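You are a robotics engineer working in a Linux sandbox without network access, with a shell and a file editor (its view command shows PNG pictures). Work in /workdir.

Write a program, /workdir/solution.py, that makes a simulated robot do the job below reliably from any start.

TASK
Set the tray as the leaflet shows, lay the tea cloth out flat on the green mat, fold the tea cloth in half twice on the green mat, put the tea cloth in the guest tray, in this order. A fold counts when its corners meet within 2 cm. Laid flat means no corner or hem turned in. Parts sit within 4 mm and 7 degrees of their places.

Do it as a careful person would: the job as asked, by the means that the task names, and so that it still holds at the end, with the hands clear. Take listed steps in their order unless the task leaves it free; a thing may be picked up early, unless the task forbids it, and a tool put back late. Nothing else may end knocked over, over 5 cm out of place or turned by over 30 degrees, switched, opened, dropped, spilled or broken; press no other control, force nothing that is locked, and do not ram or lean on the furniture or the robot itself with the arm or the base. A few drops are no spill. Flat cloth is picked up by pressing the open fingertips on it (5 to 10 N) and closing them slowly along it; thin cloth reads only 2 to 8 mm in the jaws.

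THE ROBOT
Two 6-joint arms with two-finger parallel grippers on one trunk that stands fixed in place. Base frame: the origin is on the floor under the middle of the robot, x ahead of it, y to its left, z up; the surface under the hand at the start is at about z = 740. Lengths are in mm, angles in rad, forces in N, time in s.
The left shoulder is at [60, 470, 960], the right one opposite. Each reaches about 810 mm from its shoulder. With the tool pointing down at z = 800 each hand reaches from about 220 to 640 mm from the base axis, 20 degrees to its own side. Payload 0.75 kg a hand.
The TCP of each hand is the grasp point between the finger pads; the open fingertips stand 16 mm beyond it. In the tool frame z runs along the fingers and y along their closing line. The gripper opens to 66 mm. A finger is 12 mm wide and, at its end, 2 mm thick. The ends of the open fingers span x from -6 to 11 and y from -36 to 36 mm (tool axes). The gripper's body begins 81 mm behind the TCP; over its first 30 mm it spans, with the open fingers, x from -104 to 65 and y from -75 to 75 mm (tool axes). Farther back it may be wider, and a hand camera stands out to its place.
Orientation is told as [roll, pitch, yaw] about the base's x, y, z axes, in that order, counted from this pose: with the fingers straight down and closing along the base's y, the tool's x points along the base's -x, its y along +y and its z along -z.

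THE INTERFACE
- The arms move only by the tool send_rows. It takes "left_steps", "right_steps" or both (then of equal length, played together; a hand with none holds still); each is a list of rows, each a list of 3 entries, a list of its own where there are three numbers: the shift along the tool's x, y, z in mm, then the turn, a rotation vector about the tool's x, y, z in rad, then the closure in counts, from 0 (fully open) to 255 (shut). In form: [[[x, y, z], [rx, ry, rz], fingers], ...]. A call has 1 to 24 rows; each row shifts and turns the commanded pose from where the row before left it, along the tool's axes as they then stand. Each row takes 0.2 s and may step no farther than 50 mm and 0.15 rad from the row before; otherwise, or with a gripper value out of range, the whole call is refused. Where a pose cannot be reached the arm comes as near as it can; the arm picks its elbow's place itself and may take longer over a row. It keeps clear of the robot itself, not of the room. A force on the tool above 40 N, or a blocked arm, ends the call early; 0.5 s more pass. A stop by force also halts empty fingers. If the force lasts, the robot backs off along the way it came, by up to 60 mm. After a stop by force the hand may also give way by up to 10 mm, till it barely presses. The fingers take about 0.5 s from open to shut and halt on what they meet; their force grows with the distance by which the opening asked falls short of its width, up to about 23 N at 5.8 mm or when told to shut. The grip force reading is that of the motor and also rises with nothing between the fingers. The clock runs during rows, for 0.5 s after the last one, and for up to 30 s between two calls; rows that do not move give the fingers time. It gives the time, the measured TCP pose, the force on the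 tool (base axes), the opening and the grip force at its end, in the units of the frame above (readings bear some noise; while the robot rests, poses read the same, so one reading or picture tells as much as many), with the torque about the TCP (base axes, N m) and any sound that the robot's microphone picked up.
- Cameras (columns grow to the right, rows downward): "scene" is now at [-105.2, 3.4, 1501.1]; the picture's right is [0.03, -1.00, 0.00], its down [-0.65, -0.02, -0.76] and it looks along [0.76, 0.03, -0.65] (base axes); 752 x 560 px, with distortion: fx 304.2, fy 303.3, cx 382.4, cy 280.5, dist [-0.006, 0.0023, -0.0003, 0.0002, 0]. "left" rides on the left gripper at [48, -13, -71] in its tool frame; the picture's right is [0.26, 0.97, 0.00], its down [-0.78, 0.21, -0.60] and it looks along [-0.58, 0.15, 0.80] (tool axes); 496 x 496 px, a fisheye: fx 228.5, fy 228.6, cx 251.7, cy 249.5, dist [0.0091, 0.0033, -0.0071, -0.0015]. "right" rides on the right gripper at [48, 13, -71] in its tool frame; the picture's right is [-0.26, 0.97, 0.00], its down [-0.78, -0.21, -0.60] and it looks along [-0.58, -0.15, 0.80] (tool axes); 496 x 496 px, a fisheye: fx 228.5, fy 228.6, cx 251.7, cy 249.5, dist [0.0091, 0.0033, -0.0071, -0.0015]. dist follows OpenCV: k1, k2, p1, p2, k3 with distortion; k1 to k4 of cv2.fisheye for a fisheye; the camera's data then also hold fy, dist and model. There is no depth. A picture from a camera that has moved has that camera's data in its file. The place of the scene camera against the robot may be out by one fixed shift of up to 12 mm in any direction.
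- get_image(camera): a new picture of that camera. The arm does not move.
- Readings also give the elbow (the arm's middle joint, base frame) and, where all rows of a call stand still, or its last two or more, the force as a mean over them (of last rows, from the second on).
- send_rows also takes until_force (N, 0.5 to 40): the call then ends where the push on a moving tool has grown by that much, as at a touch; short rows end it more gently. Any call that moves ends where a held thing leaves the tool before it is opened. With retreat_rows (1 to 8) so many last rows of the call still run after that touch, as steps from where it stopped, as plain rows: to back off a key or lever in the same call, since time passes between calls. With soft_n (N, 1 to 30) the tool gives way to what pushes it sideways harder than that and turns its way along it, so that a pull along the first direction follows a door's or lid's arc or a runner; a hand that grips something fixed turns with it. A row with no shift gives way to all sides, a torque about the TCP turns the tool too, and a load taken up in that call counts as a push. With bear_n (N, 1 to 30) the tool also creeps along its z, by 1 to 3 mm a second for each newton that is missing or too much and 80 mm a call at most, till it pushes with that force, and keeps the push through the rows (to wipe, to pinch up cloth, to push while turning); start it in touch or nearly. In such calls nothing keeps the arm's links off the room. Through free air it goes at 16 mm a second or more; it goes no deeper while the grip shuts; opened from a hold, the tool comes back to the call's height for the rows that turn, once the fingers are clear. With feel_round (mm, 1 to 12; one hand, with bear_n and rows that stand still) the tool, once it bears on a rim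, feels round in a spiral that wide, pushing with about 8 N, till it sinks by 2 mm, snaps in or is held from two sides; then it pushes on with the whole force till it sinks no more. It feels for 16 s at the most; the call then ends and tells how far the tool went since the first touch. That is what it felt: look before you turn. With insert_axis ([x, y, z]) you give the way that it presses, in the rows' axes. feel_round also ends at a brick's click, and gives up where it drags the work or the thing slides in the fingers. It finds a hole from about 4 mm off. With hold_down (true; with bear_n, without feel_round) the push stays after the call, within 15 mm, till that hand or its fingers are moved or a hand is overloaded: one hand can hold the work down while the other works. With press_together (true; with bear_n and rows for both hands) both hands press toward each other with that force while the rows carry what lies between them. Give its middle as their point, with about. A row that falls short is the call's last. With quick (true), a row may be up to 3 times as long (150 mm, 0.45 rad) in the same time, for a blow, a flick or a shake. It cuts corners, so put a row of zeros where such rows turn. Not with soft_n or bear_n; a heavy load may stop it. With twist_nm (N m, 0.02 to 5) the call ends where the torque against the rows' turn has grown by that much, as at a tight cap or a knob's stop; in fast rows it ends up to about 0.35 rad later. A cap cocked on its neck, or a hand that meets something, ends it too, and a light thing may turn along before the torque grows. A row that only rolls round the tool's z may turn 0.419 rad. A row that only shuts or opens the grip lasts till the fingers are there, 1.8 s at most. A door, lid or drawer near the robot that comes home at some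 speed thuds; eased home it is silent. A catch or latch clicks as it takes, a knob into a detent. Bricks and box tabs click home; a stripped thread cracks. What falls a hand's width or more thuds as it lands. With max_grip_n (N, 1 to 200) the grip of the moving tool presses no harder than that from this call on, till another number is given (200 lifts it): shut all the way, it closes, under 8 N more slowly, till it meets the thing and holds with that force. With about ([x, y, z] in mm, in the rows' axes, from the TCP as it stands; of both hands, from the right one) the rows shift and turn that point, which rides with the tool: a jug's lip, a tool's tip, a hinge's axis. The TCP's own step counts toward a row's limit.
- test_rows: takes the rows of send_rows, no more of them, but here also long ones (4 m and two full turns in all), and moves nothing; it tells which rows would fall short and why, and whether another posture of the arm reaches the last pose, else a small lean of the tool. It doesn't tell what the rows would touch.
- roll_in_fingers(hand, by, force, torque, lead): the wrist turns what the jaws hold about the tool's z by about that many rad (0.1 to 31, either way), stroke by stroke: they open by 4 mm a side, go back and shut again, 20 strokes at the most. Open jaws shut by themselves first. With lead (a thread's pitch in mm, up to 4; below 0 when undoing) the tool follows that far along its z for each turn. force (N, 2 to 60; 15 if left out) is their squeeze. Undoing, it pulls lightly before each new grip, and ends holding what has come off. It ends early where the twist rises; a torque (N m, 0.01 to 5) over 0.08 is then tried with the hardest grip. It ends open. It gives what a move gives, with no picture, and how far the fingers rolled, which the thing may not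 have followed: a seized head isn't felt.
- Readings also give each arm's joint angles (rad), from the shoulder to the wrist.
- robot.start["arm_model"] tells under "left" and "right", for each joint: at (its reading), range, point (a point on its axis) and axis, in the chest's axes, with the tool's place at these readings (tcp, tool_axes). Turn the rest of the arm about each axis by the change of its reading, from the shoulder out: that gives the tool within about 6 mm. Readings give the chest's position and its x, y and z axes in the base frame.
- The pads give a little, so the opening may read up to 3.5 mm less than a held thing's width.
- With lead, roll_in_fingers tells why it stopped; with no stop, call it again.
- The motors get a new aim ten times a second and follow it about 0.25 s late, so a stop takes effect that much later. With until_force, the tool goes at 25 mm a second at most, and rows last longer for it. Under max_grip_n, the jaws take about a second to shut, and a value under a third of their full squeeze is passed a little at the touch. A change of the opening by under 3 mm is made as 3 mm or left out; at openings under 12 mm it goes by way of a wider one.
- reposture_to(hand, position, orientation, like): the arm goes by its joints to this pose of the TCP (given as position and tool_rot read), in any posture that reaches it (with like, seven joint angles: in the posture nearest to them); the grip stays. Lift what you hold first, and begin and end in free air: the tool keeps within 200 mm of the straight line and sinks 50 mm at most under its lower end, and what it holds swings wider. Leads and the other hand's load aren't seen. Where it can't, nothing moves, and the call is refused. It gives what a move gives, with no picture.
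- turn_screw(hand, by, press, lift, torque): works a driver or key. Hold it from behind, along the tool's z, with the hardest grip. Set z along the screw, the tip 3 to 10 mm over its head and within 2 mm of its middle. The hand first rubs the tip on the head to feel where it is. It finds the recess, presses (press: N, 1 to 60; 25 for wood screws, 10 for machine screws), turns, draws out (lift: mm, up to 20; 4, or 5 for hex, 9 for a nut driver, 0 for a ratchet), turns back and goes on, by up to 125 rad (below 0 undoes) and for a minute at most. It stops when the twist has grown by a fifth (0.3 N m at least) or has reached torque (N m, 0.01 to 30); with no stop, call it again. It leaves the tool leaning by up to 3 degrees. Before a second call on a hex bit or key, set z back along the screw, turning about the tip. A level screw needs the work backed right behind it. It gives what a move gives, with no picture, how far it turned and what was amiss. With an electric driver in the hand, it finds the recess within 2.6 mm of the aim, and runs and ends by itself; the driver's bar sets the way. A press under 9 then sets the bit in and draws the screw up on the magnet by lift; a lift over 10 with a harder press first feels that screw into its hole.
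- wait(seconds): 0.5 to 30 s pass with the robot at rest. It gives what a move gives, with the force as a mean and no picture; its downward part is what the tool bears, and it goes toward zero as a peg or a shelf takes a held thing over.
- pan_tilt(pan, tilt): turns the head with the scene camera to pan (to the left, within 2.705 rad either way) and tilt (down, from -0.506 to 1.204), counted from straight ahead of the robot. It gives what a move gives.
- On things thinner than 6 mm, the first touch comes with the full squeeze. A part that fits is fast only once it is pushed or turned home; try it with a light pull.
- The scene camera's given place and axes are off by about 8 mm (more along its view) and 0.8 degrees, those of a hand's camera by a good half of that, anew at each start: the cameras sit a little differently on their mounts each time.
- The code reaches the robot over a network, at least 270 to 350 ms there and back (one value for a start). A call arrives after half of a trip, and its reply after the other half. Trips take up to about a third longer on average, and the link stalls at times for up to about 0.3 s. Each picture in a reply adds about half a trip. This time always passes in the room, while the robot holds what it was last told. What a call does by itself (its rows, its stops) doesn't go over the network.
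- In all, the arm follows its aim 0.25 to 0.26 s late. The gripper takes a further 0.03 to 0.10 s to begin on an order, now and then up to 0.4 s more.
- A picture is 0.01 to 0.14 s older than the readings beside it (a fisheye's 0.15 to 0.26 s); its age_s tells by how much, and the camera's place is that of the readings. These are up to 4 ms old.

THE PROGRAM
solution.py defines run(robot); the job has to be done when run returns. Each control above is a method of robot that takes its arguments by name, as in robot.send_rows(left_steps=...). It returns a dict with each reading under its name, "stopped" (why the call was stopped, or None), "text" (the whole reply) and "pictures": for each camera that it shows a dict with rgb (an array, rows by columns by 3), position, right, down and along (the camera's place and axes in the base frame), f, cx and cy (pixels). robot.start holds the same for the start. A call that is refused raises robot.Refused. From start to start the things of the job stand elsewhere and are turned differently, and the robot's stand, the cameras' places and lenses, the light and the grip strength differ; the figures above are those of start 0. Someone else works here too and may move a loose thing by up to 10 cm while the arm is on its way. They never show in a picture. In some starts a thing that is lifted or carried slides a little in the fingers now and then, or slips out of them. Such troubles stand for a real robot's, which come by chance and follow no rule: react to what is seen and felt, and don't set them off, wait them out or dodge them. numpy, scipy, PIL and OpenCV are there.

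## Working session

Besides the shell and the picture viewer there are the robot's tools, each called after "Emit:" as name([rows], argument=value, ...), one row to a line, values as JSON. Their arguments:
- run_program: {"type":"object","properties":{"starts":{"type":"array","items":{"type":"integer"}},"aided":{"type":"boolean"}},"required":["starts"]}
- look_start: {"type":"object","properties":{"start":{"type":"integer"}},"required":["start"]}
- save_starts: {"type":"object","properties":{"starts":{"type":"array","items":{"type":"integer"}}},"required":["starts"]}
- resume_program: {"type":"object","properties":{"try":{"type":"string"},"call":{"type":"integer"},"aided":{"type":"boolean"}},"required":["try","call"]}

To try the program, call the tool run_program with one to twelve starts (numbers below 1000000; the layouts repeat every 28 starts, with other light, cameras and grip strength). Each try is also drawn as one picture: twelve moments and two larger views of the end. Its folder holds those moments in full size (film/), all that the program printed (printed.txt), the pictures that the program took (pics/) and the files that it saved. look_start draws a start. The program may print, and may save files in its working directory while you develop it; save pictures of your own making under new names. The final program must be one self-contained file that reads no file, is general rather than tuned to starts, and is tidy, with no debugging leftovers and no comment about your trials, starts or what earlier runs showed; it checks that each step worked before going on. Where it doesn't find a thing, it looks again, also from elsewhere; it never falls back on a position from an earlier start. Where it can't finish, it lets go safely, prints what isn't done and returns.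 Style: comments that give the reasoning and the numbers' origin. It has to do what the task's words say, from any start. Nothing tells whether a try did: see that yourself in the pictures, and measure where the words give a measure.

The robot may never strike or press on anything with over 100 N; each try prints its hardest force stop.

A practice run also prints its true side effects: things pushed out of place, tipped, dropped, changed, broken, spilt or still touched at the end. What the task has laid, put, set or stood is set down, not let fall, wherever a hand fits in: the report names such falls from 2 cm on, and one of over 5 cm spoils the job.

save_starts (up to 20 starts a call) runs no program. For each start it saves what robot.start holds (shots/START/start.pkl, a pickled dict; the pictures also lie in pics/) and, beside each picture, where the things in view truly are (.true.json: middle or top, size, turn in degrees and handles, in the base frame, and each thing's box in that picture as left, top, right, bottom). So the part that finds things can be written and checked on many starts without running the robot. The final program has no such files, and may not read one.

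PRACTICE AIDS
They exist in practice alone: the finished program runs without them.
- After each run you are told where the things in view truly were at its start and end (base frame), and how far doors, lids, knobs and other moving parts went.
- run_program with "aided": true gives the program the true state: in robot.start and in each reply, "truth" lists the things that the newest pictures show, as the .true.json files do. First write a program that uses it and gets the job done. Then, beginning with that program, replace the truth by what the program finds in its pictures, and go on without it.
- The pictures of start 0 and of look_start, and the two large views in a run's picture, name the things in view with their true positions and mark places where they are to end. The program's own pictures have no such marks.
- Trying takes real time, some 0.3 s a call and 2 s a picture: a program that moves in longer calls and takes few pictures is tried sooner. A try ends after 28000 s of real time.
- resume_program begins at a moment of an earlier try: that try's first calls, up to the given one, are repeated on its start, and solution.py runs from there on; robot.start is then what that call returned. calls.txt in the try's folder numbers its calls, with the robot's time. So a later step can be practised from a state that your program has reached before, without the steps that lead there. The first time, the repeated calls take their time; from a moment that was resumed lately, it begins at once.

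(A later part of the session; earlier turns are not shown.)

```bash
cd /workdir; cat src/82_spreading.py src/84_folding.py
```

```text
class Spreading(ClothHands):
    """Gets the cloth out of its basket and flat on the mat. Each round looks at how it lies
    and does the one thing that helps most."""

    def spread(self):
        """Returns the flat cloth's outline."""
        tried, strokes, lack = [], 0, np.inf
        for _ in range(36):
            shape = self.survey()
            corners = shape.square()
            try:
                if corners:
                    before, lack = lack, self.lack_of(shape, corners)
                    if lack < 1:
                        return shape
                    # Strokes take out ripples. If they no longer help, a hem is tucked in.
                    strokes += 1 if lack < 0.8 * before else 2
                    if strokes < 9 and self.smooth(shape, corners, tried):
                        continue
                strokes, lack = 0, np.inf
                on_basket = (self.room.beside("basket", shape.outline) < 8).mean()
                pair = None if on_basket > 0.3 else self.best_pair(shape, tried, hems_only=on_basket > 0.03)
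                if pair:
                    self.hang_and_lay(*pair)
                elif on_basket > 0.85:
                    self.out_of_basket(shape, tried)
                else:
                    self.draw_out(shape, tried, on_basket > 0.03)
            except Trouble as trouble:
                self.recover(trouble)
        raise Trouble("the tea cloth would not lie flat")

    def recover(self, trouble):
        """After a slip or a stop: set down what is still held, and free the hands."""
        print("trying again:", trouble)
        holding = [hand for hand in HANDS if self.holds(hand)]
        for hand in holding:
            point, axes = self.arms.pose(hand)
            top = max([TABLE] + [thing[2] for name, thing in self.room.things.items()
                                 if name != "leaflet" and self.room.beside(name, point) < 25])
            pose = self.arms.swung(hand, at(point, min(point[2], top + 15)), tool_axes(yaw_of(axes)), most=0.8)
            if pose and self.room.clearance(pose, 32.0) > 2:
                self.arms.move({hand: pose}, 14)
            self.let_go([hand])
        self.let_go([hand for hand in HANDS if hand not in holding] or HANDS)

    @staticmethod
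    def repeats(tried, points):
        """How often these spots have been tried already."""
        return sum(np.shape(old) == np.shape(points) and norm(old - points).max() < 20 for old in tried)

    # ---- onto the mat

    def out_of_basket(self, shape, tried):
        """Draw the cloth onto the mat by the smoother of its two corners on that side."""
        hand = "left"
        over = self.arms.reaching(hand, at(shape.place[:2], BASKET_FLOOR + 5))
        shape = over and self.close_up({hand: over}, 190.0, 340.0)[hand]
        if shape is None:
            raise Trouble("the tea cloth was not found in its basket")
        options = []
        box = rectangle(shape.place, shape.size)
        for corner, before, after in zip(box, np.roll(box, 1, 0), np.roll(box, -1, 0)):
            inward = unit(unit(before - corner) + unit(after - corner))
            spot = corner + 50 * inward
            patch = spot + np.mgrid[-16:17:2, -16:17:2].reshape(2, -1).T
            rough = np.log(shape.view.colours(at(patch, shape.z))[:, 0] + 5).std()
            # Facing outward, the hand can tilt toward the mat later.
            pose = at(spot, BASKET_FLOOR), tool_axes(bearing(-inward))
            if self.arms.reaches(hand, pose):
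                options.append((rough + (inward[1] < 0) + 2 * self.repeats(tried, spot), pose, inward))
        if not options:
            raise Trouble("the basket is out of reach")
        _, pose, inward = min(options, key=lambda option: option[0])
        tried.append(pose[0][:2])
        if self.pinch({hand: pose}, FOLD_GRIP, lift=45.0):
            raise Trouble("the tea cloth could not be pinched in its basket")
        self.drag(hand, self.mat[:2] + [-20, -20], inward)

    def drag(self, hand, goal, inward):
        """Draw a held corner to goal, or as far as the hand reaches, with the cloth trailing."""
        point, axes = self.arms.pose(hand)
        way = goal - point[:2]
        axes = tool_axes(yaw_of(axes) + np.clip(wrap(bearing(-way) - bearing(inward)), -1.2, 1.2))
        for share in np.arange(1, 0.1, -0.05):
            end = point[:2] + share * way
            path = [self.arms.swung(hand, at(xy, z), axes)
                    for xy, z in ((end - 0.3 * share * way, max(point[2], TABLE + 15)), (end, TABLE + 12))]
            if all(path) and self.touching(hand, end, yaw_of(axes), 50.0):
                self.arms.move({hand: path}, 12)
                return self.unpinch([hand], 50.0)
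        raise Trouble("there is no room to draw the tea cloth out")

    def draw_out(self, shape, tried, from_basket):
        """Draw the cloth by one corner: away from the basket, or else toward the mat's far or near side."""
        options = []
        for corner in shape.corners:
            if from_basket:
                goal = self.mat[:2] + [40, -165]
            else:
                goal = np.array([self.mat[0] + 150 * np.sign(self.mat[0] - shape.place[0]), np.mean(self.free_width())])
            for hand in HANDS:
                for pose in self.corner_poses(hand, shape, corner)[:1]:
                    behind = (shape.place[:2] - corner.tip) @ unit(goal - shape.place[:2])
                    cost = behind + 40 * corner.angle + 0.3 * norm(goal - SHOULDER[hand][:2])
                    options.append((cost + 100 * self.repeats(tried, corner.tip), hand, corner, pose, goal))
        if not options:
            raise Trouble("no corner of the tea cloth is within reach")
        _, hand, corner, pose, goal = min(options, key=lambda option: option[0])
        tried.append(corner.tip)
        self.pinch_corners({hand: corner}, {hand: pose})
        self.drag(hand, goal, corner.inward)

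    # ---- opening it by its own weight

    def best_pair(self, shape, tried, hems_only):
        """The two corners most likely to be the ends of one hem, by hand; the pinches there;
        whether the cloth then trails away from the robot; and whether a hem was seen."""
        options = []
        for first in shape.corners:
            for second in shape.corners:
                line = first.tip - second.tip
                # Going counter-clockwise from first to second, the bulk of the cloth lies to the left.
                if norm(line) < 140 or (shape.outline.mean(0) - first.tip) @ left_of(line) > 0:
                    continue
                hem = shape.hem(first, second)
                merit = sum(abs(c.striped) + (0.85 < c.angle < 1.7) - (c.angle > 2) for c in (first, second))
                merit += 1.5 * hem + norm(line) / 300 - 1.5 * self.repeats(tried, np.array([first.tip, second.tip]))
                for away in (True, False):
                    across = unit(line)[1] * (1 if away else -1)
                    if across > -0.3 and (hem or not hems_only):
                        options.append((merit + 0.8 * away + 0.3 * across, first, second, away, hem))
        for _, first, second, away, hem in sorted(options, key=lambda option: -option[0])[:12]:
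            corners = dict(zip(HANDS, (first, second) if away else (second, first)))
            lefts, rights = (self.corner_poses(hand, shape, corners[hand]) for hand in HANDS)
            for i, j in sorted(np.ndindex(len(lefts), len(rights)), key=sum):
                poses = {"left": lefts[i], "right": rights[j]}
                if hands_apart([lefts[i], rights[j]]) > 15 \
                        and self.hanging_route(Pair(self.arms, poses, upright=True), away, hem):
                    tried.append(np.array([first.tip, second.tip]))
                    return corners, poses, away, hem
        return None

    def hanging_route(self, pair, away, hem):
        """The stations up into the air and those down onto the mat, or None if out of reach.
        The cloth is laid the way round that it was picked up; otherwise the held hem tucks in."""
        low, high = self.free_width()
        y = np.clip(0.0, *sorted([min(low + 185, (low + high) / 2), max(high - 185, (low + high) / 2)]))
        turned = wrap(np.pi / 2 - pair.start[3])
        # The pinches sit 27 mm from the hem and gather 40 mm more; an unknown hold may hang longer.
        length = CLOTH - 67 if hem else CLOTH - 30
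        way = 1 if away else -1
        end = pair.station([self.mat[0] - 130 * way, y], TABLE + 12, turned)
        for ahead in np.arange(190.0, 90.0, -15.0):
            start = pair.station([self.mat[0] + ahead * way, y], TABLE + length + 60, turned)
            up = rising(pair.start, np.r_[(start[:2] + end[:2]) / 2, start[2:]])
            down = np.r_[[start], laying(start, end, length)]
            clear = self.room.beside("leaflet", start[:2] + np.array([[0, -150], [0, 150]])).min() > 15
            if clear and pair.paths(np.r_[up, down]):
                return up, down
        return None

    def hang_and_lay(self, corners, poses, away, hem):
        """Lift the cloth by two corners, so that it falls open, and lay it down again."""
        insets = self.pinch_corners(corners, poses)
        pair = Pair(self.arms, {hand: self.arms.pose(hand) for hand in HANDS}, upright=True)
        route = self.hanging_route(pair, away, hem)
        if route is None:
            raise Trouble("the tea cloth can't be lifted from where it is held")
        up, down = route
        pair.go(up, STEADY)
        # Each pinch has gathered the hem as far as its inner fingertip.
        taut = CLOTH - (sum(insets.values()) + CORNER_GRIP) / np.sqrt(2) if hem else 340.0
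        if taut > pair.start[4] + 5:
            pair.go([np.r_[up[-1, :4], taut]], 5, until_force=7.0)
            down[:, 4] = norm(self.arms.pose("left")[0] - self.arms.pose("right")[0])
        pair.go(down[:2], 14)
        self.arms.grip(HANDS, [0] * 4)      # the swinging dies away
        pair.go(down[2:], 12)
        self.unpinch(HANDS, 50.0)

    # ---- smoothing

    def goal_of(self, tips):
        """The place nearest to the present one at which the whole square is on the mat."""
        place = square_place(tips)
        low, high = self.free_width()
        most = np.clip((high - low - CLOTH - 16) / CLOTH, 0.0, 0.12)
        yaw = self.mat[2] + np.clip(place[2] - self.mat[2], -most, most)
        half = CLOTH / 2 * (1 + abs(yaw - self.mat[2])) + 14
        room = max(MAT_SIZE[0] / 2 - half, 0), max((high - low) / 2 - half, 0)
        middle = np.array([self.mat[0], (low + high) / 2])
        return np.r_[middle + np.clip(place[:2] - middle, np.negative(room), room), yaw]

    def lack_of(self, shape, corners):
        """Below 1 if the cloth lies flat on the mat. Flat, the outline measures 97 % of the
        square, and its tips come within 8 mm of the square's; a turned-in hem takes 7 % or more."""
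        tips = np.array([corner.tip for corner in corners])
        askew = norm(tips - rectangle(square_place(tips), (CLOTH, CLOTH))).max()
        astray = norm(rectangle(square_place(tips), (CLOTH, CLOTH)) - rectangle(self.goal_of(tips), (CLOTH, CLOTH))).max()
        return max(askew / 9, astray / 11, (0.97 - shape.area / CLOTH ** 2) / 0.025)

    def smooth(self, shape, corners, tried):
        """Stroke two corners outward to where they belong. Returns whether that could be done."""
        tips = np.array([corner.tip for corner in corners])
        goal = self.goal_of(tips)
        shift = goal[:2] - tips.mean(0)
        outward = unit(rectangle(goal, (1, 1)) - goal[:2])
        ways = rectangle(goal, (CLOTH, CLOTH)) - tips
        # Cloth can be pulled but not pushed, and the soft joints give 4 mm.
        ways += outward * (4 + np.maximum(-(ways * outward).sum(1, keepdims=True), 0))
        starts = np.array([shape.inside(tip, -way, 20.0) for tip, way in zip(tips, outward)])
        options = []
        for left, right in ((3, 1), (2, 0), (3, 0), (2, 1)):
            diagonal = abs(left - right) == 2
            merit = norm(ways[[left, right]]).sum() * (1 if diagonal else 0.7)
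            options.append((merit, {"left": (starts[left], ways[left]), "right": (starts[right], ways[right])}))
        if norm(shift) > 20:
            # It has to move as a whole: by the middle of the hem that goes ahead.
            middles = (tips + np.roll(tips, -1, 0)) / 2
            middle = middles[np.argmax(middles @ shift)]
            start = shape.inside(middle, unit(tips.mean(0) - middle), 20.0)
            options += [(3 * norm(shift) + SIDE[hand] * start[1] / 100, {hand: (start, 1.1 * shift)}) for hand in HANDS]
        for _, strokes in sorted(options, key=lambda option: -option[0]):
            paths = {hand: self.stroking(hand, start, start + way) for hand, (start, way) in strokes.items()}
            if all(paths.values()):
                self.stroke(paths)
                return True
        return False


HALF = CLOTH / 2
FOLD_HANG = HALF - FOLD_GRIP / 2 + 5    # what hangs below the fingertips from a pinched fold line
FOLD_INSET = 17.0                       # from an edge to the middle of the 12 mm wide fingertips


class Cloth(Spreading):
    """Folds the cloth and puts it in the tray. Carried corner to corner, so stiff a cloth buckles
    into a Z. So the hands pinch the fold line itself and lift it: both halves then hang side by
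    side, equally long, and are laid down together."""

    def fold_route(self, poses, crease, turned, way):
        """The pair of hands and its stations for a fold whose crease is laid at `crease`, going
        along `way`, after the fold line has been turned by that much."""
        pair = Pair(self.arms, poses)
        end = pair.station(crease, TABLE + 16, turned)
        down = laying(pair.station(crease - (FOLD_HANG + 30) * way, 0.0, turned), end, FOLD_HANG)
        top = down[0] + [0, 0, 25, 0, 0]
        # Straight up first, so that both halves are drawn in alike.
        lifted = np.r_[pair.start[:2], top[2:3], pair.start[3:]]
        return pair, np.r_[[(pair.start + lifted) / 2, lifted, top]], down

    def fold(self, poses, crease, turned, way):
        if self.pinch(poses, FOLD_GRIP):
            raise Trouble("the fold line could not be pinched")
        pair, up, down = self.fold_route(poses, crease, turned, way)
        pair.go(up, 12)
        self.arms.grip(HANDS, [0] * 3)
        pair.go(down, 10)
        self.let_go(HANDS)

    def second_fold_plan(self, near, far):
        """The arguments of fold() for a fold line from near to far; None if out of reach. The
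        hands stand one behind the other, so the near one leans back."""
        yaw = bearing(far - near)
        for far_hand, near_hand in (HANDS[::-1], HANDS):
            ahead = self.touching(far_hand, far, yaw, FOLD_GRIP)
            for least in (0.6, 0.7, 0.8) if ahead else ():
                poses = {far_hand: ahead, near_hand: self.touching(near_hand, near, yaw, FOLD_GRIP, least)}
                if poses[near_hand] and hands_apart(list(poses.values())) > 14:
                    # The crease is to face the tray and lie along its side, as far as reach allows.
                    for turned in np.array([1, 0.5, 0]) * wrap(self.tray[2] - yaw, np.pi):
                        way = -left_of(heading(yaw + turned))
                        for onward in (70, 30):
                            plan = poses, (near + far) / 2 + onward * way + [5, 0], turned, way
                            pair, up, down = self.fold_route(*plan)
                            if pair.paths(np.r_[up, down][::-1]):
                                return plan
                    break
        return None

    def strip_place(self):
        """Where the first fold should leave the cloth: on the mat, off the basket, turned as
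        little as can be, and with the second fold within reach even if it lies 15 mm off."""
        rim = np.concatenate([np.linspace([-HALF / 2, s * HALF], [HALF / 2, s * HALF], 4) for s in (-1, 1)])

        def cost(place):
            points = world(place, rim)
            margins = (MAT_SIZE / 2 - abs(local(self.mat, points))).min(), self.room.beside("basket", points).min()
            return 6 * sum(max(15 - m, 0) for m in margins) + 200 * abs(place[2]) + 0.2 * norm(place[:2] - [340, -35])

        places = [self.mat + [x, y, yaw] for x in range(-100, 1, 20) for y in range(-80, 81, 8)
                  for yaw in np.arange(-0.8, 0.81, 0.2)]
        ends = np.array([[-1, 0], [1, 0]]) * (HALF / 2 - FOLD_INSET)
        for place in sorted(places, key=cost)[:500]:
            if all(self.second_fold_plan(*world(place, ends + off)) for off in ([15, 15], [15, -15], [-15, 0])):
                return place
        raise Trouble("the mat leaves no place to fold the tea cloth within reach")

    def first_fold(self, shape):
        tips = np.array([corner.tip for corner in shape.square()])
        ends = {"left": tips[[2, 3]], "right": tips[[0, 1]]}
        strip = self.strip_place()

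        def poses_on(shapes):
            line = unit(ends["left"].mean(0) - ends["right"].mean(0))
            return {hand: self.touching(hand, shapes[hand].inside(ends[hand].mean(0), -SIDE[hand] * line, FOLD_INSET),
                                        bearing(-SIDE[hand] * line), FOLD_GRIP) for hand in HANDS}

        poses = poses_on(dict.fromkeys(HANDS, shape))
        if not all(poses.values()):
            raise Trouble("there is no room to pinch the fold line")
        shapes = self.close_up(poses, 130.0, 400.0)
        for hand, near in shapes.items():
            found = [near and near.nearest(tip, 15) for tip in ends[hand]]
            P('near',hand,[f and (f.tip.round(1).tolist(),round(np.degrees(f.angle)),round(float(f.blunt),1)) for f in found],ends[hand].tolist())
            if not all(found):
                raise Trouble("the tea cloth's corners are not where they were")
            ends[hand] = np.array([corner.tip for corner in found])
        poses = poses_on(shapes)
        if not all(poses.values()):
            raise Trouble("there is no room to pinch the fold line")
        turned = wrap(strip[2] + np.pi / 2 - bearing(poses["left"][0] - poses["right"][0]))
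        self.fold(poses, world(strip, [-HALF / 2 + 8, 0]), turned, -heading(strip[2]))

    def second_fold(self, shape):
        place = shape.place
        along = heading(place[2])
        near, far = (shape.inside(world(place, [s * HALF / 2, 0]), -s * along, FOLD_INSET) for s in (-1, 1))
        plan = self.second_fold_plan(near, far)
        if plan is None:
            raise Trouble("the second fold is out of reach")
        self.fold(*plan)
```

Emit:
resume_program(try="034_start22", call=122, aided=true)

```text
start 22: the program ran to its end; ended at 439 s after 67 calls; force stops 0; side effects: none; picture: runs/048_start22/film.png
truly, at the start (base frame, mm): drip bowl middle [605.0, 271.0, 755.0], turned -81.0 degrees; tea mug middle [740.0, 322.0, 777.0], turned 99.0 degrees; tea infuser middle [618.0, 445.0, 764.0], turned -53.0 degrees; mug lid middle [527.0, 377.0, 754.0], turned 92.0 degrees; tea cloth middle [361.0, 362.0, 760.0], its own corners [[282.0, 439.0, 750.0], [296.0, 270.0, 749.0], [430.0, 276.0, 745.0], [437.0, 454.0, 745.0]], 32% lying open; green mat top [465.0, 30.0, 740.0], turned -90.0 degrees; tray top [413.0, -300.0, 746.0], turned -90.0 degrees; bamboo basket middle [363.0, 362.0, 755.0], turned -88.0 degrees
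truly, at the end (base frame, mm): drip bowl middle [605.0, 271.0, 755.0], turned -81.0 degrees; tea mug middle [740.0, 322.0, 777.0], turned 99.0 degrees; tea infuser middle [618.0, 445.0, 764.0], turned -53.0 degrees; mug lid middle [527.0, 377.0, 754.0], turned 92.0 degrees; tea cloth middle [381.0, 5.0, 743.0], its own corners [[430.0, -161.0, 741.0], [443.0, -141.0, 748.0], [463.0, 150.0, 741.0], [465.0, 138.0, 741.0]], 52% lying open; green mat top [465.0, 30.0, 740.0], turned -90.0 degrees; tray top [413.0, -300.0, 746.0], turned -90.0 degrees; bamboo basket middle [363.0, 360.0, 755.0], turned -88.0 degrees; red tin middle [410.0, -970.0, 750.0], turned -90.0 degrees
```

```bash
cd /workdir; python3 lg.py 048; cat lg.py crop.py
```

```text
== 048_start22
[138] SURVEY first_fold t 335 area 0.47 box 149 324 0.51 774.00 [[424,-148,742],[436,-126,748],[442,164,741],[444,152,741]] [25,12,301,290,313,278]
[139] folded [[287,639,984],[286,-639,982]] w [32.1,31.7] C [[424,-148,742],[436,-126,748],[442,164,741],[444,152,741]] [25,12,301,290] 774.00
[145] F 3 left z 742.53 742.89 f 0.50 8.20 [-3.5  2.1  4.6] hand [15.7 -4.8] top [18. -6.  0.] low [17. -6.  0.] other [-2. -5. -3. -3.]
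[151] F 3 right z 742.59 742.87 f 1.10 5.80 [2.8 3.6 2.7] hand [ -0.8 -17.2] top [ -1. -17.   1.] low [ -2. -17.   2.] other [  2. -16.   2. -16.]
[157] F 7 left z 742.76 742.72 f 0.40 6.30 [ 2.6 -4.6  3.4] hand [-3.1 14.8] top [-8. 19.  0.] low [-7. 19.  0.] other [10. 17. 11. 16.]
[163] F 7 right z 742.53 742.50 f 0.80 7.90 [-3.  -3.   4.2] hand [16.9  3.4] top [19.  6. -1.] low [20.  6. -1.] other [-1.  4. -1.  4.]
[169] F 1.50 left z 742.58 742.91 f 1.90 4.90 [ 4.  -2.1  1.8] hand [-14.5   2.4] top [-18.   5.   0.] low [-16.   5.   0.] other [1. 4. 2. 2.]
[175] F 14 right z 742.26 742.55 f 1.60 10.80 [3.  4.1 4.8] hand [ -2.3 -12.3] top [ -2. -13.   0.] low [ -2. -12.   0.] other [  6. -12.   6. -12.]
[181] F 3 right z 742.56 742.47 f 2.10 4.70 [4.1 2.2 1.8] hand [-13.7  -1. ] top [-16.  -4.  -1.] low [-18.  -3.   0.] other [ 3. -4.  1. -4.]
[187] F 5 left z 742.36 742.75 f 0.20 6.10 [-3.3  2.5  3. ] hand [17.3 -3. ] top [19. -4.  0.] low [19. -4.  0.] other [-2. -3. -2. -2.]
[189] SURVEY first_fold t 438 area 0.49 box 156 318 0.52 761.00 [[430,-161,741],[443,-141,748],[463,150,741],[465,138,741]] [24,12,301,292,313,280]
[189] real 197.75
import sys,glob,re
for a in sys.argv[1:]:
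  for d in sorted(glob.glob(f'runs/{a}*')):
    print('==',d[5:])
    for l in open(d+'/out.txt'):
        if re.search('SNAP|RESUME|SURVEY in|flat tips',l): continue
        print(l.rstrip().replace(', ',',').replace('tips ','')[:190])
"crop.py tags run...: scene crops and hand crops at st() tags"
import sys; from tools import *
tags=sys.argv[1].split(','); ims=[]
for run in sys.argv[2:]:
  for d in sorted(glob.glob(f'runs/{run}*')):
    L=load(d[5:]+'/'); tag=None
    for i,(n,k,x) in enumerate(L):
        if n!='get_image': tag=None; continue
        tag=k.get('survey',tag); cam=k['camera']; im=x['pictures'][cam]['rgb']
        if cam=='scene' and tag in tags:
            m=[t for t in x['truth'] if t['name']=='tea cloth'][0]['centre']; u,v=project(x['pictures'][cam],m).astype(int); im=cv2.resize(im[max(v-70,0):v+70,u-70:u+70],(280,280),interpolation=cv2.INTER_CUBIC)
        elif cam!='scene' and str(tag)+'*' in tags: im=im[0:280,110:390]
        else: continue
        im=(255*(im/255.)**.65).astype(np.uint8).copy(); cv2.putText(im,d[5:8]+cam[0]+' '+tag,(5,20),0,.5,(255,255,0),1); ims.append(im)
sheet(ims,max(1,min(6,len(ims)//max(1,len(sys.argv)-2))),'a')
```

```bash
cd /workdir; ls runs | tail -32 | tr '\n' ' '; cat exp/e29.py; python3 lg.py 043 | head -50; cat tools.py
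```

```text
029_start14 030_start14 031_start14 032_start1 032_start18 032_start2 032_start22 032_start26 032_start8 033_start18 034_start22 035_start1 035_start16 035_start17 035_start2 035_start21 035_start26 035_start8 035_start9 036_start1 037_start26 038_start22 039_start18 040_start1 041_start22 042_start1 043_start1 044_start1 045_start22 046_start26 047_start22 048_start22 CORNER_TILT=0.0
def shifted(poses,k):
    "each hand moved along its closing line toward the other hand by k"
    out={}
    for h,(p,R) in poses.items():
        other=poses[HANDS[h=='left']][0]; y=R[:,1]*np.sign(R[:,1]@(other-p)); out[h]=(p+k*y,R)
    return out
def slide_grip(A,poses,heights,openings,W):
    "fingers through openings while the inner one stays put; poses are those at opening W"
    rows={h:[] for h in poses}; 
    for h in poses:
        q0=A.joints(h,shifted(poses,(W-A.opening[h])/2)[h]); base=A.aim[h]-q0; lean=None
        for w in openings:
            q=A.joints(h,shifted(poses,(W-w)/2)[h]); rows[h].append((q+base,A.counts(w)))
    A._send(rows,'left the tool')
@harness
def run(robot):
    A,x=resume(robot); J=job(A,x)
    for n,W in enumerate((34.,28.,34.)):
        shape=J.survey(); sq=shape.square(); corners={'left':sq[3],'right':sq[0]}; C0=st(A,'flat')
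        idx={h:int(norm(C0[:,:2]-corners[h].tip).argmin()) for h in HANDS}
        poses={h:J.corner_pose(h,shape,corners[h],bearing(corners[h].inward),W) for h in HANDS}; tip={}
        for h,near in J.close_up(poses,70.,180.).items():
            f=near.nearest(corners[h].tip,25); poses[h]=J.corner_pose(h,near,f,yaw_of(poses[h][1]),W); tip[h]=f.tip; P(h,'tip',f.tip,C0[idx[h]],'inset',norm(f.tip-poses[h][0][:2]))
        J.come_over({h:(p+30*UP,R) for h,(p,R) in poses.items()},W); hs=J.bear_down(poses,7)
        slide_grip(A,poses,hs,np.r_[np.linspace(W,14,7)[1:],0,0,0],W); A.grip(HANDS,[0]); st(A,'shut')
        held=shifted(poses,W/2); A.move({h:(p+20*UP,R) for h,(p,R) in held.items()},SLOW); st(A,'pinched',True)
        pair=Pair(A,held); s0=pair.start; S=lambda dx,z:pair.station(s0[:2]+[dx,0],z)
        if all(J.holds(h) for h in HANDS):
            if n==2:
                pair.go([S(40,830),S(70,930),S(100,1035)],STEADY); st(A,'hang0')
                for t in (2,8,20): robot.wait(seconds=t); st(A,'hang%d'%t)
                pair.go([S(100,1060),S(100,1020),S(100,1060),S(100,1035)],45); A.grip(HANDS,[0]*4); st(A,'shaken',True)
                pair.go(laying(S(290,0),S(-12,756),250.),12)
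            else:
                pair.go([S(30,820)],12); st(A,'up'); pair.go([S(5,790),S(-12,756)],10)
        pair.go([S(0,745)],6); hs=J.bear_down(held,6); st(A,'landed')
        slide_grip(A,poses,hs,np.r_[np.linspace(14,W+4,6),W+4,W+4],W); J.back_off(HANDS); C=st(A,'free',True)
        P('MOVED',[(C[idx[h]]-C0[idx[h]]).round().tolist() for h in HANDS])
    J.survey()
== 043_start1
[222] left tip [308.7  75.7] [306.3  75.3 744. ] inset 32.00
[222] right tip [ 308.8 -211.2] [ 306.8 -213.7  749. ] inset 32.06
[229] shut [[327,45,741],[328,-180,743]] w [3.5,0.0] C [[303,51,757],[301,-203,755],[586,-219,742],[589,82,741]] [254,301,288,285] 757.00
[231] pinched [[320,41,757],[322,-178,759]] w [3.3,0.0] C [[296,47,773],[294,-210,747],[588,-216,743],[579,84,741]] [257,300,286,294] 773.00
[238] landed [[320,39,741],[324,-177,743]] w [3.4,0.0] C [[296,44,758],[296,-210,750],[588,-216,743],[578,83,741]] [254,299,285,292] 758.00
[241] free [[322,42,808],[334,-188,812]] w [38.0,38.5] C [[302,71,741],[305,-220,747],[590,-216,743],[579,83,741]] [291,299,277,285] 754.00
[243] MOVED [[-4.0,-4.0,-3.0],[-2.0,-6.0,-2.0]]
[250] left tip [305.7  69.2] [302.3  71.3 741. ] inset 26.00
[250] right tip [ 307.6 -216.5] [ 304.7 -219.7  747. ] inset 22.00
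[257] shut [[323,45,741],[315,-193,743]] w [2.0,0.0] C [[304,67,748],[299,-213,741],[590,-216,743],[579,83,741]] [280,299,276,291] 754.00
[259] pinched [[314,43,758],[312,-191,759]] w [2.1,0.0] C [[288,56,764],[296,-217,745],[590,-215,743],[576,84,741]] [273,299,289,294] 767.00
[267] landed [[315,39,742],[315,-188,743]] w [2.1,0.0] C [[289,53,747],[299,-211,749],[590,-215,743],[576,84,741]] [264,299,289,291] 755.00
[270] free [[323,44,810],[324,-199,813]] w [32.3,32.5] C [[285,51,752],[308,-224,746],[591,-215,743],[576,84,741]] [276,299,293,283] 754.00
[272] MOVED [[-17.0,-20.0,11.0],[3.0,-4.0,-1.0]]
[279] left tip [287.   50.9] [285.2  51.4 752. ] inset 36.50
[279] right tip [ 309.5 -221.1] [ 307.7 -223.7  746. ] inset 26.00
[287] shut [[316,23,741],[324,-192,743]] w [2.6,3.6] C [[282,43,755],[307,-210,758],[587,-217,742],[565,83,741]] [254,301,286,280] 762.00
[289] pinched [[309,19,757],[316,-190,761]] w [2.6,1.9] C [[276,40,772],[297,-208,776],[576,-222,742],[558,78,741]] [249,301,285,279] 776.00
[293] hang0 [[408,15,1039],[414,-190,1037]] w [2.6,1.9] C [[373,38,1041],[395,-209,1053],[421,-200,766],[409,66,821]] [248,266,46,28] 1057.00
[295] hang2 [[408,15,1039],[414,-190,1037]] w [2.6,1.9] C [[373,38,1042],[396,-209,1053],[427,-198,767],[412,67,822]] [248,265,49,33] 1057.00
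[297] hang8 [[408,15,1039],[414,-190,1037]] w [2.6,1.9] C [[373,38,1044],[396,-209,1053],[427,-196,767],[409,67,824]] [248,264,46,34] 1059.00
[299] hang20 [[408,15,1039],[414,-190,1037]] w [2.6,1.9] C [[373,39,1047],[397,-209,1053],[427,-190,767],[407,66,828]] [249,257,43,36] 1063.00
[302] shaken [[410,21,1036],[417,-190,1039]] w [2.6,1.9] C [[375,44,1039],[398,-209,1054],[385,-189,768],[453,85,819]] [254,282,88,24] 1054.00
[312] landed [[309,16,741],[316,-188,744]] w [2.6,1.9] C [[275,37,756],[297,-206,759],[561,-212,744],[533,86,741]] [244,299,263,264] 768.00
[315] free [[319,26,806],[326,-200,815]] w [38.3,37.8] C [[277,47,745],[298,-236,744],[580,-207,744],[533,86,741]] [284,297,259,284] 767.00
[317] MOVED [[-8.0,-4.0,-7.0],[-10.0,-12.0,-2.0]]
[319] real 249.67
import numpy as np, cv2, pickle, glob, json
from PIL import Image
def load(run):
    return pickle.load(open(glob.glob(f'/workdir/runs/{run}log.pkl' if run[-1]=='/' else f'/workdir/runs/{run}*/log.pkl')[0],'rb'))
def project(c,P):
    P=np.asarray(P,float)-c['position']
    x,y,z=P@c['right'],P@c['down'],P@c['along']; k=c['dist']
    if c['model']=='fisheye':
        r=np.hypot(x,y)+1e-9; t=np.arctan2(r,z); t2=t*t
        s=t*(1+t2*(k[0]+t2*(k[1]+t2*(k[2]+t2*k[3]))))/r; u,v=x*s,y*s
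    else:
        a,b=x/z,y/z; r2=a*a+b*b; s=1+r2*(k[0]+r2*(k[1]+r2*k[4]))
        u=a*s+2*k[2]*a*b+k[3]*(r2+2*a*a); v=b*s+k[2]*(r2+2*b*b)+2*k[3]*a*b
    return np.stack([c['cx']+c['f']*u,c['cy']+c['fy']*v],-1)
def plane(c,o,ex,ey,w,h,interp=cv2.INTER_CUBIC):
    i,j=np.meshgrid(np.arange(w)-w/2,np.arange(h)-h/2)
    uv=project(c,np.array(o)+i[...,None]*np.array(ex)+j[...,None]*np.array(ey)).astype(np.float32)
    return cv2.remap(c['rgb'],uv[...,0],uv[...,1],interp)
def lookat(c,P,span=100,n=400):
    d=np.array(P)-c['position']; d/=np.linalg.norm(d); ex=np.cross(d,[0,0,1.]); ex/=np.linalg.norm(ex); ey=np.cross(d,ex)
    return plane(c,P,ex*span/n,ey*span/n,n,n)
def sheet(ims,cols,name):
    h=max(i.shape[0] for i in ims); w=max(i.shape[1] for i in ims); rows=-(-len(ims)//cols)
    W=np.zeros((rows*h,cols*w,3),np.uint8)
    for k,i in enumerate(ims):
        if i.ndim==2: i=np.dstack([i]*3)
        W[k//cols*h:k//cols*h+i.shape[0],k%cols*w:k%cols*w+i.shape[1]]=i
    Image.fromarray(W).save('/workdir/v/'+name+'.png')
def pics(run,cams=None,first=0,cols=4,name='a',scale=1.0,gamma=1.0):
    L=load(run); ims=[]; idx=[]
    for i,(n,k,r) in enumerate(L):
        if i>=first and n=='get_image' and (cams is None or k['camera'] in cams):
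            im=r['pictures'][k['camera']]['rgb']
            if k['camera']=='scene': im=im[32:528,128:624]
            im=(255*(im/255.)**gamma).astype(np.uint8)
            im=cv2.resize(im,None,fx=scale,fy=scale,interpolation=cv2.INTER_AREA); cv2.putText(im,str(i),(5,20),0,.6,(255,255,0),2); ims.append(im); idx.append(i)
    sheet(ims,cols,name); return idx
def views(run,S=None,call=None):
    "calibrated Views of a run: {index:View}, calibration"
    import dev
    S=S or dev.ns(); d=glob.glob(f'/workdir/runs/{run}'+'*'*(run[-1]!='/'))[0]; sn=pickle.load(open(d+'/snap.pkl','rb'))
    v=pickle.loads(sn[call or max(sn)])[1]; c=S.Calibration(v['mat'],v['tray']); c.value=v; out={}; op={'left':66,'right':66}
    for i,(n,k,r) in enumerate(load(run)):
        for h in op: op[h]=r.get(h+'_grip_width',op[h])
        if n=='get_image':
            w=S.View(k['camera'],r['pictures'][k['camera']]); w.opening=op.get(k['camera']); w.truth={t['name']:t for t in r.get('truth') or []}; out[i]=c.place(w)
    gain=pickle.loads(sn[call or max(sn)])[2].get('gain')
    if gain:
        for w in out.values(): w.image*=gain[w.name]
    else:
        for n in ('scene','left','right'):
            vs=[w for w in out.values() if w.name==n]
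            if vs: c.balance(vs)
    return out,c,S
def up(im,g=.8): return (255*(np.clip(im,0,255)/255.)**g).astype(np.uint8)[::-1,::-1].copy()
def plans(run,size=160,scale=.4,cols=4,z=742,first=0,marks=True,cams=('left','right')):
    V,c,S=views(run); L=load(run); ims=[]; C=None
    for i,v in V.items():
        t=v.truth
        if 'green mat' in t: m=t['green mat']['top'][:2]
        if i<first or 'centre' not in L[i][1]: continue
        sz=L[i][1].get('size',size); sc=scale*sz/size
        p=S.Plan(v,L[i][1]['centre'],sz,z,sc); im=up(p.image,.7); n=im.shape[0]-1
        if marks and 'tea cloth' in t:
            C=np.array(t['tea cloth']['own_corners']); C[:,:2]=S.world(c.value['mat'],C[:,:2]-m)
            for k,q in enumerate(C):
                w=v.on_plane(v.project(q),z); r,cc=(w[:2]-p.origin)/sc; cv2.circle(im,(int(n-cc),int(n-r)),4,[(255,0,0),(255,255,0),(0,255,255),(255,0,255)][k],1)
        cv2.putText(im,str(i),(5,20),0,.6,(255,255,0),2); ims.append(im)
    sheet(ims,cols,'a')
def sides(run,cols=6,first=0,span=130,n=300):
    V,c,S=views(run); L=load(run); ims=[]
    for i,v in V.items():
        if i<first or 'point' not in L[i][1]: continue
        Pp=np.array(L[i][1]['point'],float); d=S.unit(Pp-v.position); ex=S.unit(np.cross(d,[0,0,1.])); ey=np.cross(d,ex)
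        g=(np.mgrid[:n,:n]-n/2)*span/n
        im=up(v.colours(Pp+g[1][...,None]*ex+g[0][...,None]*ey),.6)[::-1,::-1].copy()
        cv2.putText(im,str(i)+' '+L[i][1].get('tag',''),(5,20),0,.5,(255,255,0),1); ims.append(im)
    sheet(ims,cols,'a')
def shot(s,S):
    "balanced scene View of a saved start, its truth, mat, tray"
    st=pickle.load(open(f'/workdir/shots/{s}/start.pkl','rb')); v=S.View('scene',st['pictures']['scene'])
    T=json.load(open(glob.glob(f'/workdir/shots/{s}/pics/*scene.true.json')[0])); T=T if isinstance(T,list) else T['things']
    t={x['name']:x for x in T}; m=np.r_[t['green mat']['top'][:2],0.]; c=S.Calibration(m,m-[5,330,0]); c.balance([v]); return v,t,c
```

```bash
cd /workdir; cat exp/e28.py; python3 lg.py 040 041 044 045 | cut -c1-175; python3 crop.py 'foot,free,landed,down' 040 041 >/dev/null 2>&1; echo
```

```text
@harness
def run(robot):
    A,x=resume(robot); J=job(A,x); shape=J.survey(); sq=shape.square()
    corners={'left':sq[3],'right':sq[0]}; C=st(A,'flat')
    idx={h:int(norm(C[:,:2]-corners[h].tip).argmin()) for h in HANDS}; foot={'left':int(norm(C[:,:2]-sq[2].tip).argmin()),'right':int(norm(C[:,:2]-sq[1].tip).argmin())}
    poses={h:J.corner_poses(h,shape,corners[h])[0] for h in HANDS}
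    P(J.pinch_corners(corners,poses)); st(A,'pinched')
    pair=Pair(A,{h:A.pose(h) for h in HANDS}); s0=pair.start; tr=wrap(np.pi/2-s0[3]); y=s0[1]; edge=J.mat[0]-190
    S=lambda x,z:pair.station([x,y],z,tr)
    pair.go([S(s0[0]+40,830),S(s0[0]+70,930),S(s0[0]+50,1035)],STEADY); pair.go([S(edge,1035)],10); A.grip(HANDS,[0]*4); C=st(A,'hang',True)
    L=1035-C[list(foot.values()),2].mean(); P('L',L)
    pair.go([S(edge+20,740+L+5),S(edge+65,740+.88*L),S(edge+120,740+.74*L),S(edge+170,740+.6*L),S(edge+215,740+.42*L)],10); C=st(A,'half',True); snap(A,things=J.room.things,idx=idx,foot=foot)
    off={h:C[idx[h]]-A.pose(h)[0] for h in HANDS}; P('off',off)
    to={h:C[foot[h],:2]-off[h][:2] for h in HANDS}; mid=(to['left']+to['right'])/2; ang=bearing(to['left']-to['right']); P('span',norm(to['left']-to['right']),s0[4])
    T=lambda dx,z:np.r_[mid+[dx,0],z,ang,s0[4]]
    pair.go([T(110,830),T(50,800),T(10,770),T(0,754)],10); st(A,'over',True)
    J.unpinch(HANDS,46.); st(A,'free',True); J.last='first_fold'; J.survey()
== 040_start1
[229] {'left': np.float64(40.557721276968344),'right': np.float64(40.54493286133728)}
[230] pinched [[338,46,761],[340,-181,764]] w [2.4,2.0] C [[304,71,770],[307,-184,755],[591,-216,743],[587,84,741]] [255,300,283,286] 776.00
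[234] hang [[277,47,1039],[278,-180,1037]] w [2.4,2.0] C [[245,71,1049],[245,-181,1028],[301,-193,778],[272,82,812]] [252,277,30,57] 1053.00
[236] L 240.00
[239] half [[490,45,845],[491,-181,838]] w [2.4,2.0] C [[457,69,855],[459,-182,830],[357,-185,741],[348,101,754]] [251,286,113,102] 858.00
[241] off {'left': array([-32.4, 24.2, 10.2]),'right': array([-32.5, -0.8, -8.5])}
[241] span 261.12 227.72
[243] over [[382,60,755],[390,-166,753]] w [2.4,2.0] C [[348,84,765],[358,-169,752],[321,-186,744],[347,102,754]] [253,289,18,41] 769.00
[251] free [[387,63,807],[395,-171,814]] w [46.4,46.3] C [[348,85,747],[361,-185,749],[321,-187,745],[354,105,755]] [270,294,21,40] 758.00
[255] SURVEY first_fold t 578 area 0.55 box 175 309 0.55 758.00 [[345,86,747],[359,-184,749],[319,-186,745],[350,106,755]] [270,294,21,40,273,290]
[255] real 98.91
== 041_start22
[135] {'left': np.float64(36.55740319079193),'right': np.float64(40.50854495900049)}
[136] pinched [[309,141,764],[322,-92,764]] w [2.2,2.4] C [[293,-121,777],[576,-110,745],[560,188,741],[286,158,762]] [283,276,279,298] 777.00
[140] hang [[275,142,1034],[276,-90,1036]] w [2.2,2.4] C [[245,-119,1050],[289,-115,796],[284,170,793],[256,161,1032]] [44,29,280,285] 1050.00
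[142] L 240.50
[145] half [[489,139,845],[488,-92,843]] w [2.2,2.4] C [[458,-121,857],[325,-121,743],[324,171,743],[469,158,841]] [133,146,279,292] 857.00
[147] off {'left': array([-19.2, 19.4, -3.9]),'right': array([-30.2,-28.4, 14.3])}
[147] span 244.46 233.56
[149] over [[349,146,755],[357,-86,756]] w [2.2,2.4] C [[328,-116,769],[332,-121,741],[314,171,743],[325,164,752]] [6,13,280,293] 769.00
[158] free [[352,153,809],[365,-93,809]] w [46.0,46.0] C [[334,-120,749],[337,-124,741],[311,174,744],[325,169,743]] [5,15,289,298] 755.00
[162] SURVEY first_fold t 369 area 0.51 box 163 309 0.52 755.00 [[334,-120,749],[337,-124,741],[311,173,744],[325,169,743]] [5,15,289,298,294,293]
[162] real 118.28
== 044_start1
[226] []
[227] pinched [[339,60,756],[341,-196,760]] w [2.3,2.4] C [[333,81,745],[327,-217,750],[587,-215,744],[587,82,741]] [298,297,254,260] 773.00
[233] hang [[212,62,1045],[211,-197,1036]] w [2.4,2.4] C [[208,81,1033],[195,-218,1026],[223,-208,782],[209,82,799]] [299,290,1,30] 1058.00
[238] half [[471,62,848],[473,-196,845]] w [2.4,2.4] C [[466,81,836],[459,-218,834],[281,-220,747],[280,72,754]] [299,292,186,178] 861.00
[240] span 258.01 255.70
[242] near [[360,54,786],[356,-202,789]] w [2.4,2.4] C [[354,74,775],[343,-223,778],[276,-220,747],[284,71,754]] [297,291,70,67] 803.00
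[244] span 257.09 255.70
[246] over [[342,51,754],[331,-203,749]] w [2.4,2.4] C [[334,71,744],[316,-224,744],[275,-220,748],[284,71,754]] [295,291,50,41] 768.00
[253] landed [[346,52,744],[335,-201,744]] w [2.3,2.4] C [[334,71,743],[319,-221,742],[277,-220,748],[282,71,754]] [292,291,52,42] 765.00
[255] open [[320,54,744],[309,-203,745]] w [46.0,45.9] C [[285,72,743],[284,-224,743],[259,-221,744],[229,63,740]] [296,286,57,25] 759.00
[257] free [[318,56,809],[308,-203,815]] w [46.3,45.9] C [[278,74,745],[284,-223,744],[261,-222,746],[229,64,740]] [297,288,50,23] 765.00
[261] SURVEY first_fold t 582 area 0.53 box 171 307 0.52 765.00 [[275,75,745],[282,-222,744],[259,-222,746],[226,64,740]] [297,288,50,23,297,291]
[261] real 110.39
== 045_start22
[130] []
[131] pinched [[316,152,759],[329,-110,758]] w [2.0,2.2] C [[321,-130,744],[578,-114,744],[566,182,741],[307,171,744]] [257,259,300,296] 773.00
[137] hang [[210,155,1036],[211,-110,1036]] w [2.2,2.2] C [[201,-129,1021],[214,-116,781],[206,171,782],[206,173,1020]] [18,2,302,287] 1050.00
[142] half [[472,152,846],[469,-110,847]] w [2.2,2.2] C [[460,-130,833],[268,-121,741],[271,173,743],[465,170,830]] [192,194,300,294] 859.00
[144] span 260.02 262.49
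[146] near [[349,157,791],[346,-106,787]] w [2.2,2.2] C [[337,-125,773],[270,-121,741],[269,173,743],[345,175,775]] [67,76,300,294] 805.00
[148] span 260.01 262.49
[150] over [[325,156,748],[325,-106,752]] w [2.2,2.2] C [[311,-122,749],[270,-121,741],[266,171,743],[311,175,742]] [41,45,297,292] 766.00
[157] landed [[328,155,742],[327,-103,743]] w [2.2,2.2] C [[313,-121,742],[270,-121,741],[267,171,743],[312,174,742]] [43,45,294,292] 762.00
[159] open [[304,156,743],[303,-105,745]] w [45.5,46.0] C [[276,-123,742],[253,-121,741],[247,171,742],[276,175,743]] [23,29,298,292] 757.00
[161] free [[304,158,813],[303,-105,812]] w [45.8,46.0] C [[278,-123,747],[253,-121,741],[248,171,742],[276,175,743]] [25,28,298,292] 757.00
[165] SURVEY first_fold t 365 area 0.55 box 170 308 0.56 757.00 [[278,-124,747],[253,-122,741],[248,170,742],[276,174,743]] [25,28,298,292,296,297]
[165] real 141.24
```

```bash
cd /workdir; cat exp/e30.py; cat mk.py
```

```text
CORNER_TILT=0.0
@harness
def run(robot):
    A,x=resume(robot); J=job(A,x); shape=J.survey(); sq=shape.square(); C=st(A,'flat')
    corners={'left':sq[3],'right':sq[0]}; far={'left':sq[2],'right':sq[1]}
    idx={h:int(norm(C[:,:2]-corners[h].tip).argmin()) for h in HANDS}; foot={h:int(norm(C[:,:2]-far[h].tip).argmin()) for h in HANDS}
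    line=unit(corners['left'].tip-corners['right'].tip); ahead=-left_of(line)
    if KIND=='2d':
        poses={h:J.touching(h,C[idx[h],:2]+(FLAP+W/2)*ahead-SIDE[h]*17*line,bearing(-SIDE[h]*line),W) for h in HANDS}
        P(J.pinch(poses,W)); slide={h:np.array([-W/2,0]) for h in HANDS}
    else:
        poses={h:J.touching(h,C[idx[h],:2]+INS*unit(ahead-SIDE[h]*line),bearing(ahead-SIDE[h]*line),W) for h in HANDS}
        J.come_over({h:(p+30*UP,R) for h,(p,R) in poses.items()},W); hs=J.bear_down(poses,7)
        slide={h:W/2*unit([-1,SIDE[h]]) for h in HANDS}
        A.move({h:[(p+hs[h]*UP,R),(p+hs[h]*UP+at(W/2*unit(ahead-SIDE[h]*line),0.),R)] for h,(p,R) in poses.items()},4,opening=(W,14),free=False); A.grip(HANDS,[0,0])
        A.move({h:(at(A.pose(h)[0],762),R) for h,(p,R) in poses.items()},SLOW)
    st(A,'pinched',True)
    pair=Pair(A,{h:(A.pose(h)[0],poses[h][1]) for h in HANDS}); s0=pair.start; tr=wrap(np.pi/2-s0[3]); y=s0[1]; edge=J.mat[0]-210
    off={h:about_z(tr)[:2,:2]@(C[idx[h],:2]-poses[h][0][:2]) for h in HANDS}
    S=lambda x,z:pair.station([x,y],z,tr)
    pair.go([S(s0[0]+40,830),S(s0[0]+70,930),S(s0[0]+40,1035)],STEADY); pair.go([S(edge-45,1035)],12); A.grip(HANDS,[0]*4); C=st(A,'hang',True)
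    pair.go([S(edge-45,940),S(edge+20,925),S(edge+100,900),S(edge+170,870),S(edge+215,845)],12); C=st(A,'half',True)
    def goal():
        to={h:C[foot[h],:2]-off[h]-slide[h] for h in HANDS}; P('span',norm(to['left']-to['right']),s0[4]); return (to['left']+to['right'])/2,bearing(to['left']-to['right'])
    mid,ang=goal(); T=lambda dx,z:np.r_[mid+[dx,0],z,ang,s0[4]]
    pair.go([T(80,832),T(45,812),T(20,790)],10); C=st(A,'near',True); mid,ang=goal()
    pair.go([T(-6,762),T(0,750)],6); st(A,'over',True)
    held={h:J.touching(h,A.pose(h)[0][:2],yaw_of(A.pose(h)[1]),W) for h in HANDS}; hs=J.bear_down({h:(p+1.5*UP,R) for h,(p,R) in held.items()},6); st(A,'landed')
    A.move({h:[(p+(hs[h]+1.5)*UP,R),(at(C[foot[h],:2]-off[h]+3*unit(slide[h]),p[2]+hs[h]+1.5),R)] for h,(p,R) in held.items()},4,opening=(14,W+2),free=False); st(A,'open')
    J.back_off(HANDS); st(A,'free',True); J.last='first_fold'; J.survey()
"mk.py exp.py [run_dir:call ...]: dev build; snapshots are keyed by the robot's time and left position"
import sys,pickle,base64,glob; from dev import build
s=build()+open('devhead.py').read(); B={}
for a in sys.argv[2:]:
    d,c=a.split(':'); c=int(c); sn=pickle.load(open(f'runs/{d}/snap.pkl','rb'))
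    B[a]=(c,pickle.loads(sn[c])[0]['q']['left'].tolist(),base64.b64encode(sn[c]))
s+='BLOBS=%r\n'%B
s+=open(sys.argv[1]).read(); compile(s,'s','exec'); open('solution.py','w').write(s)
```

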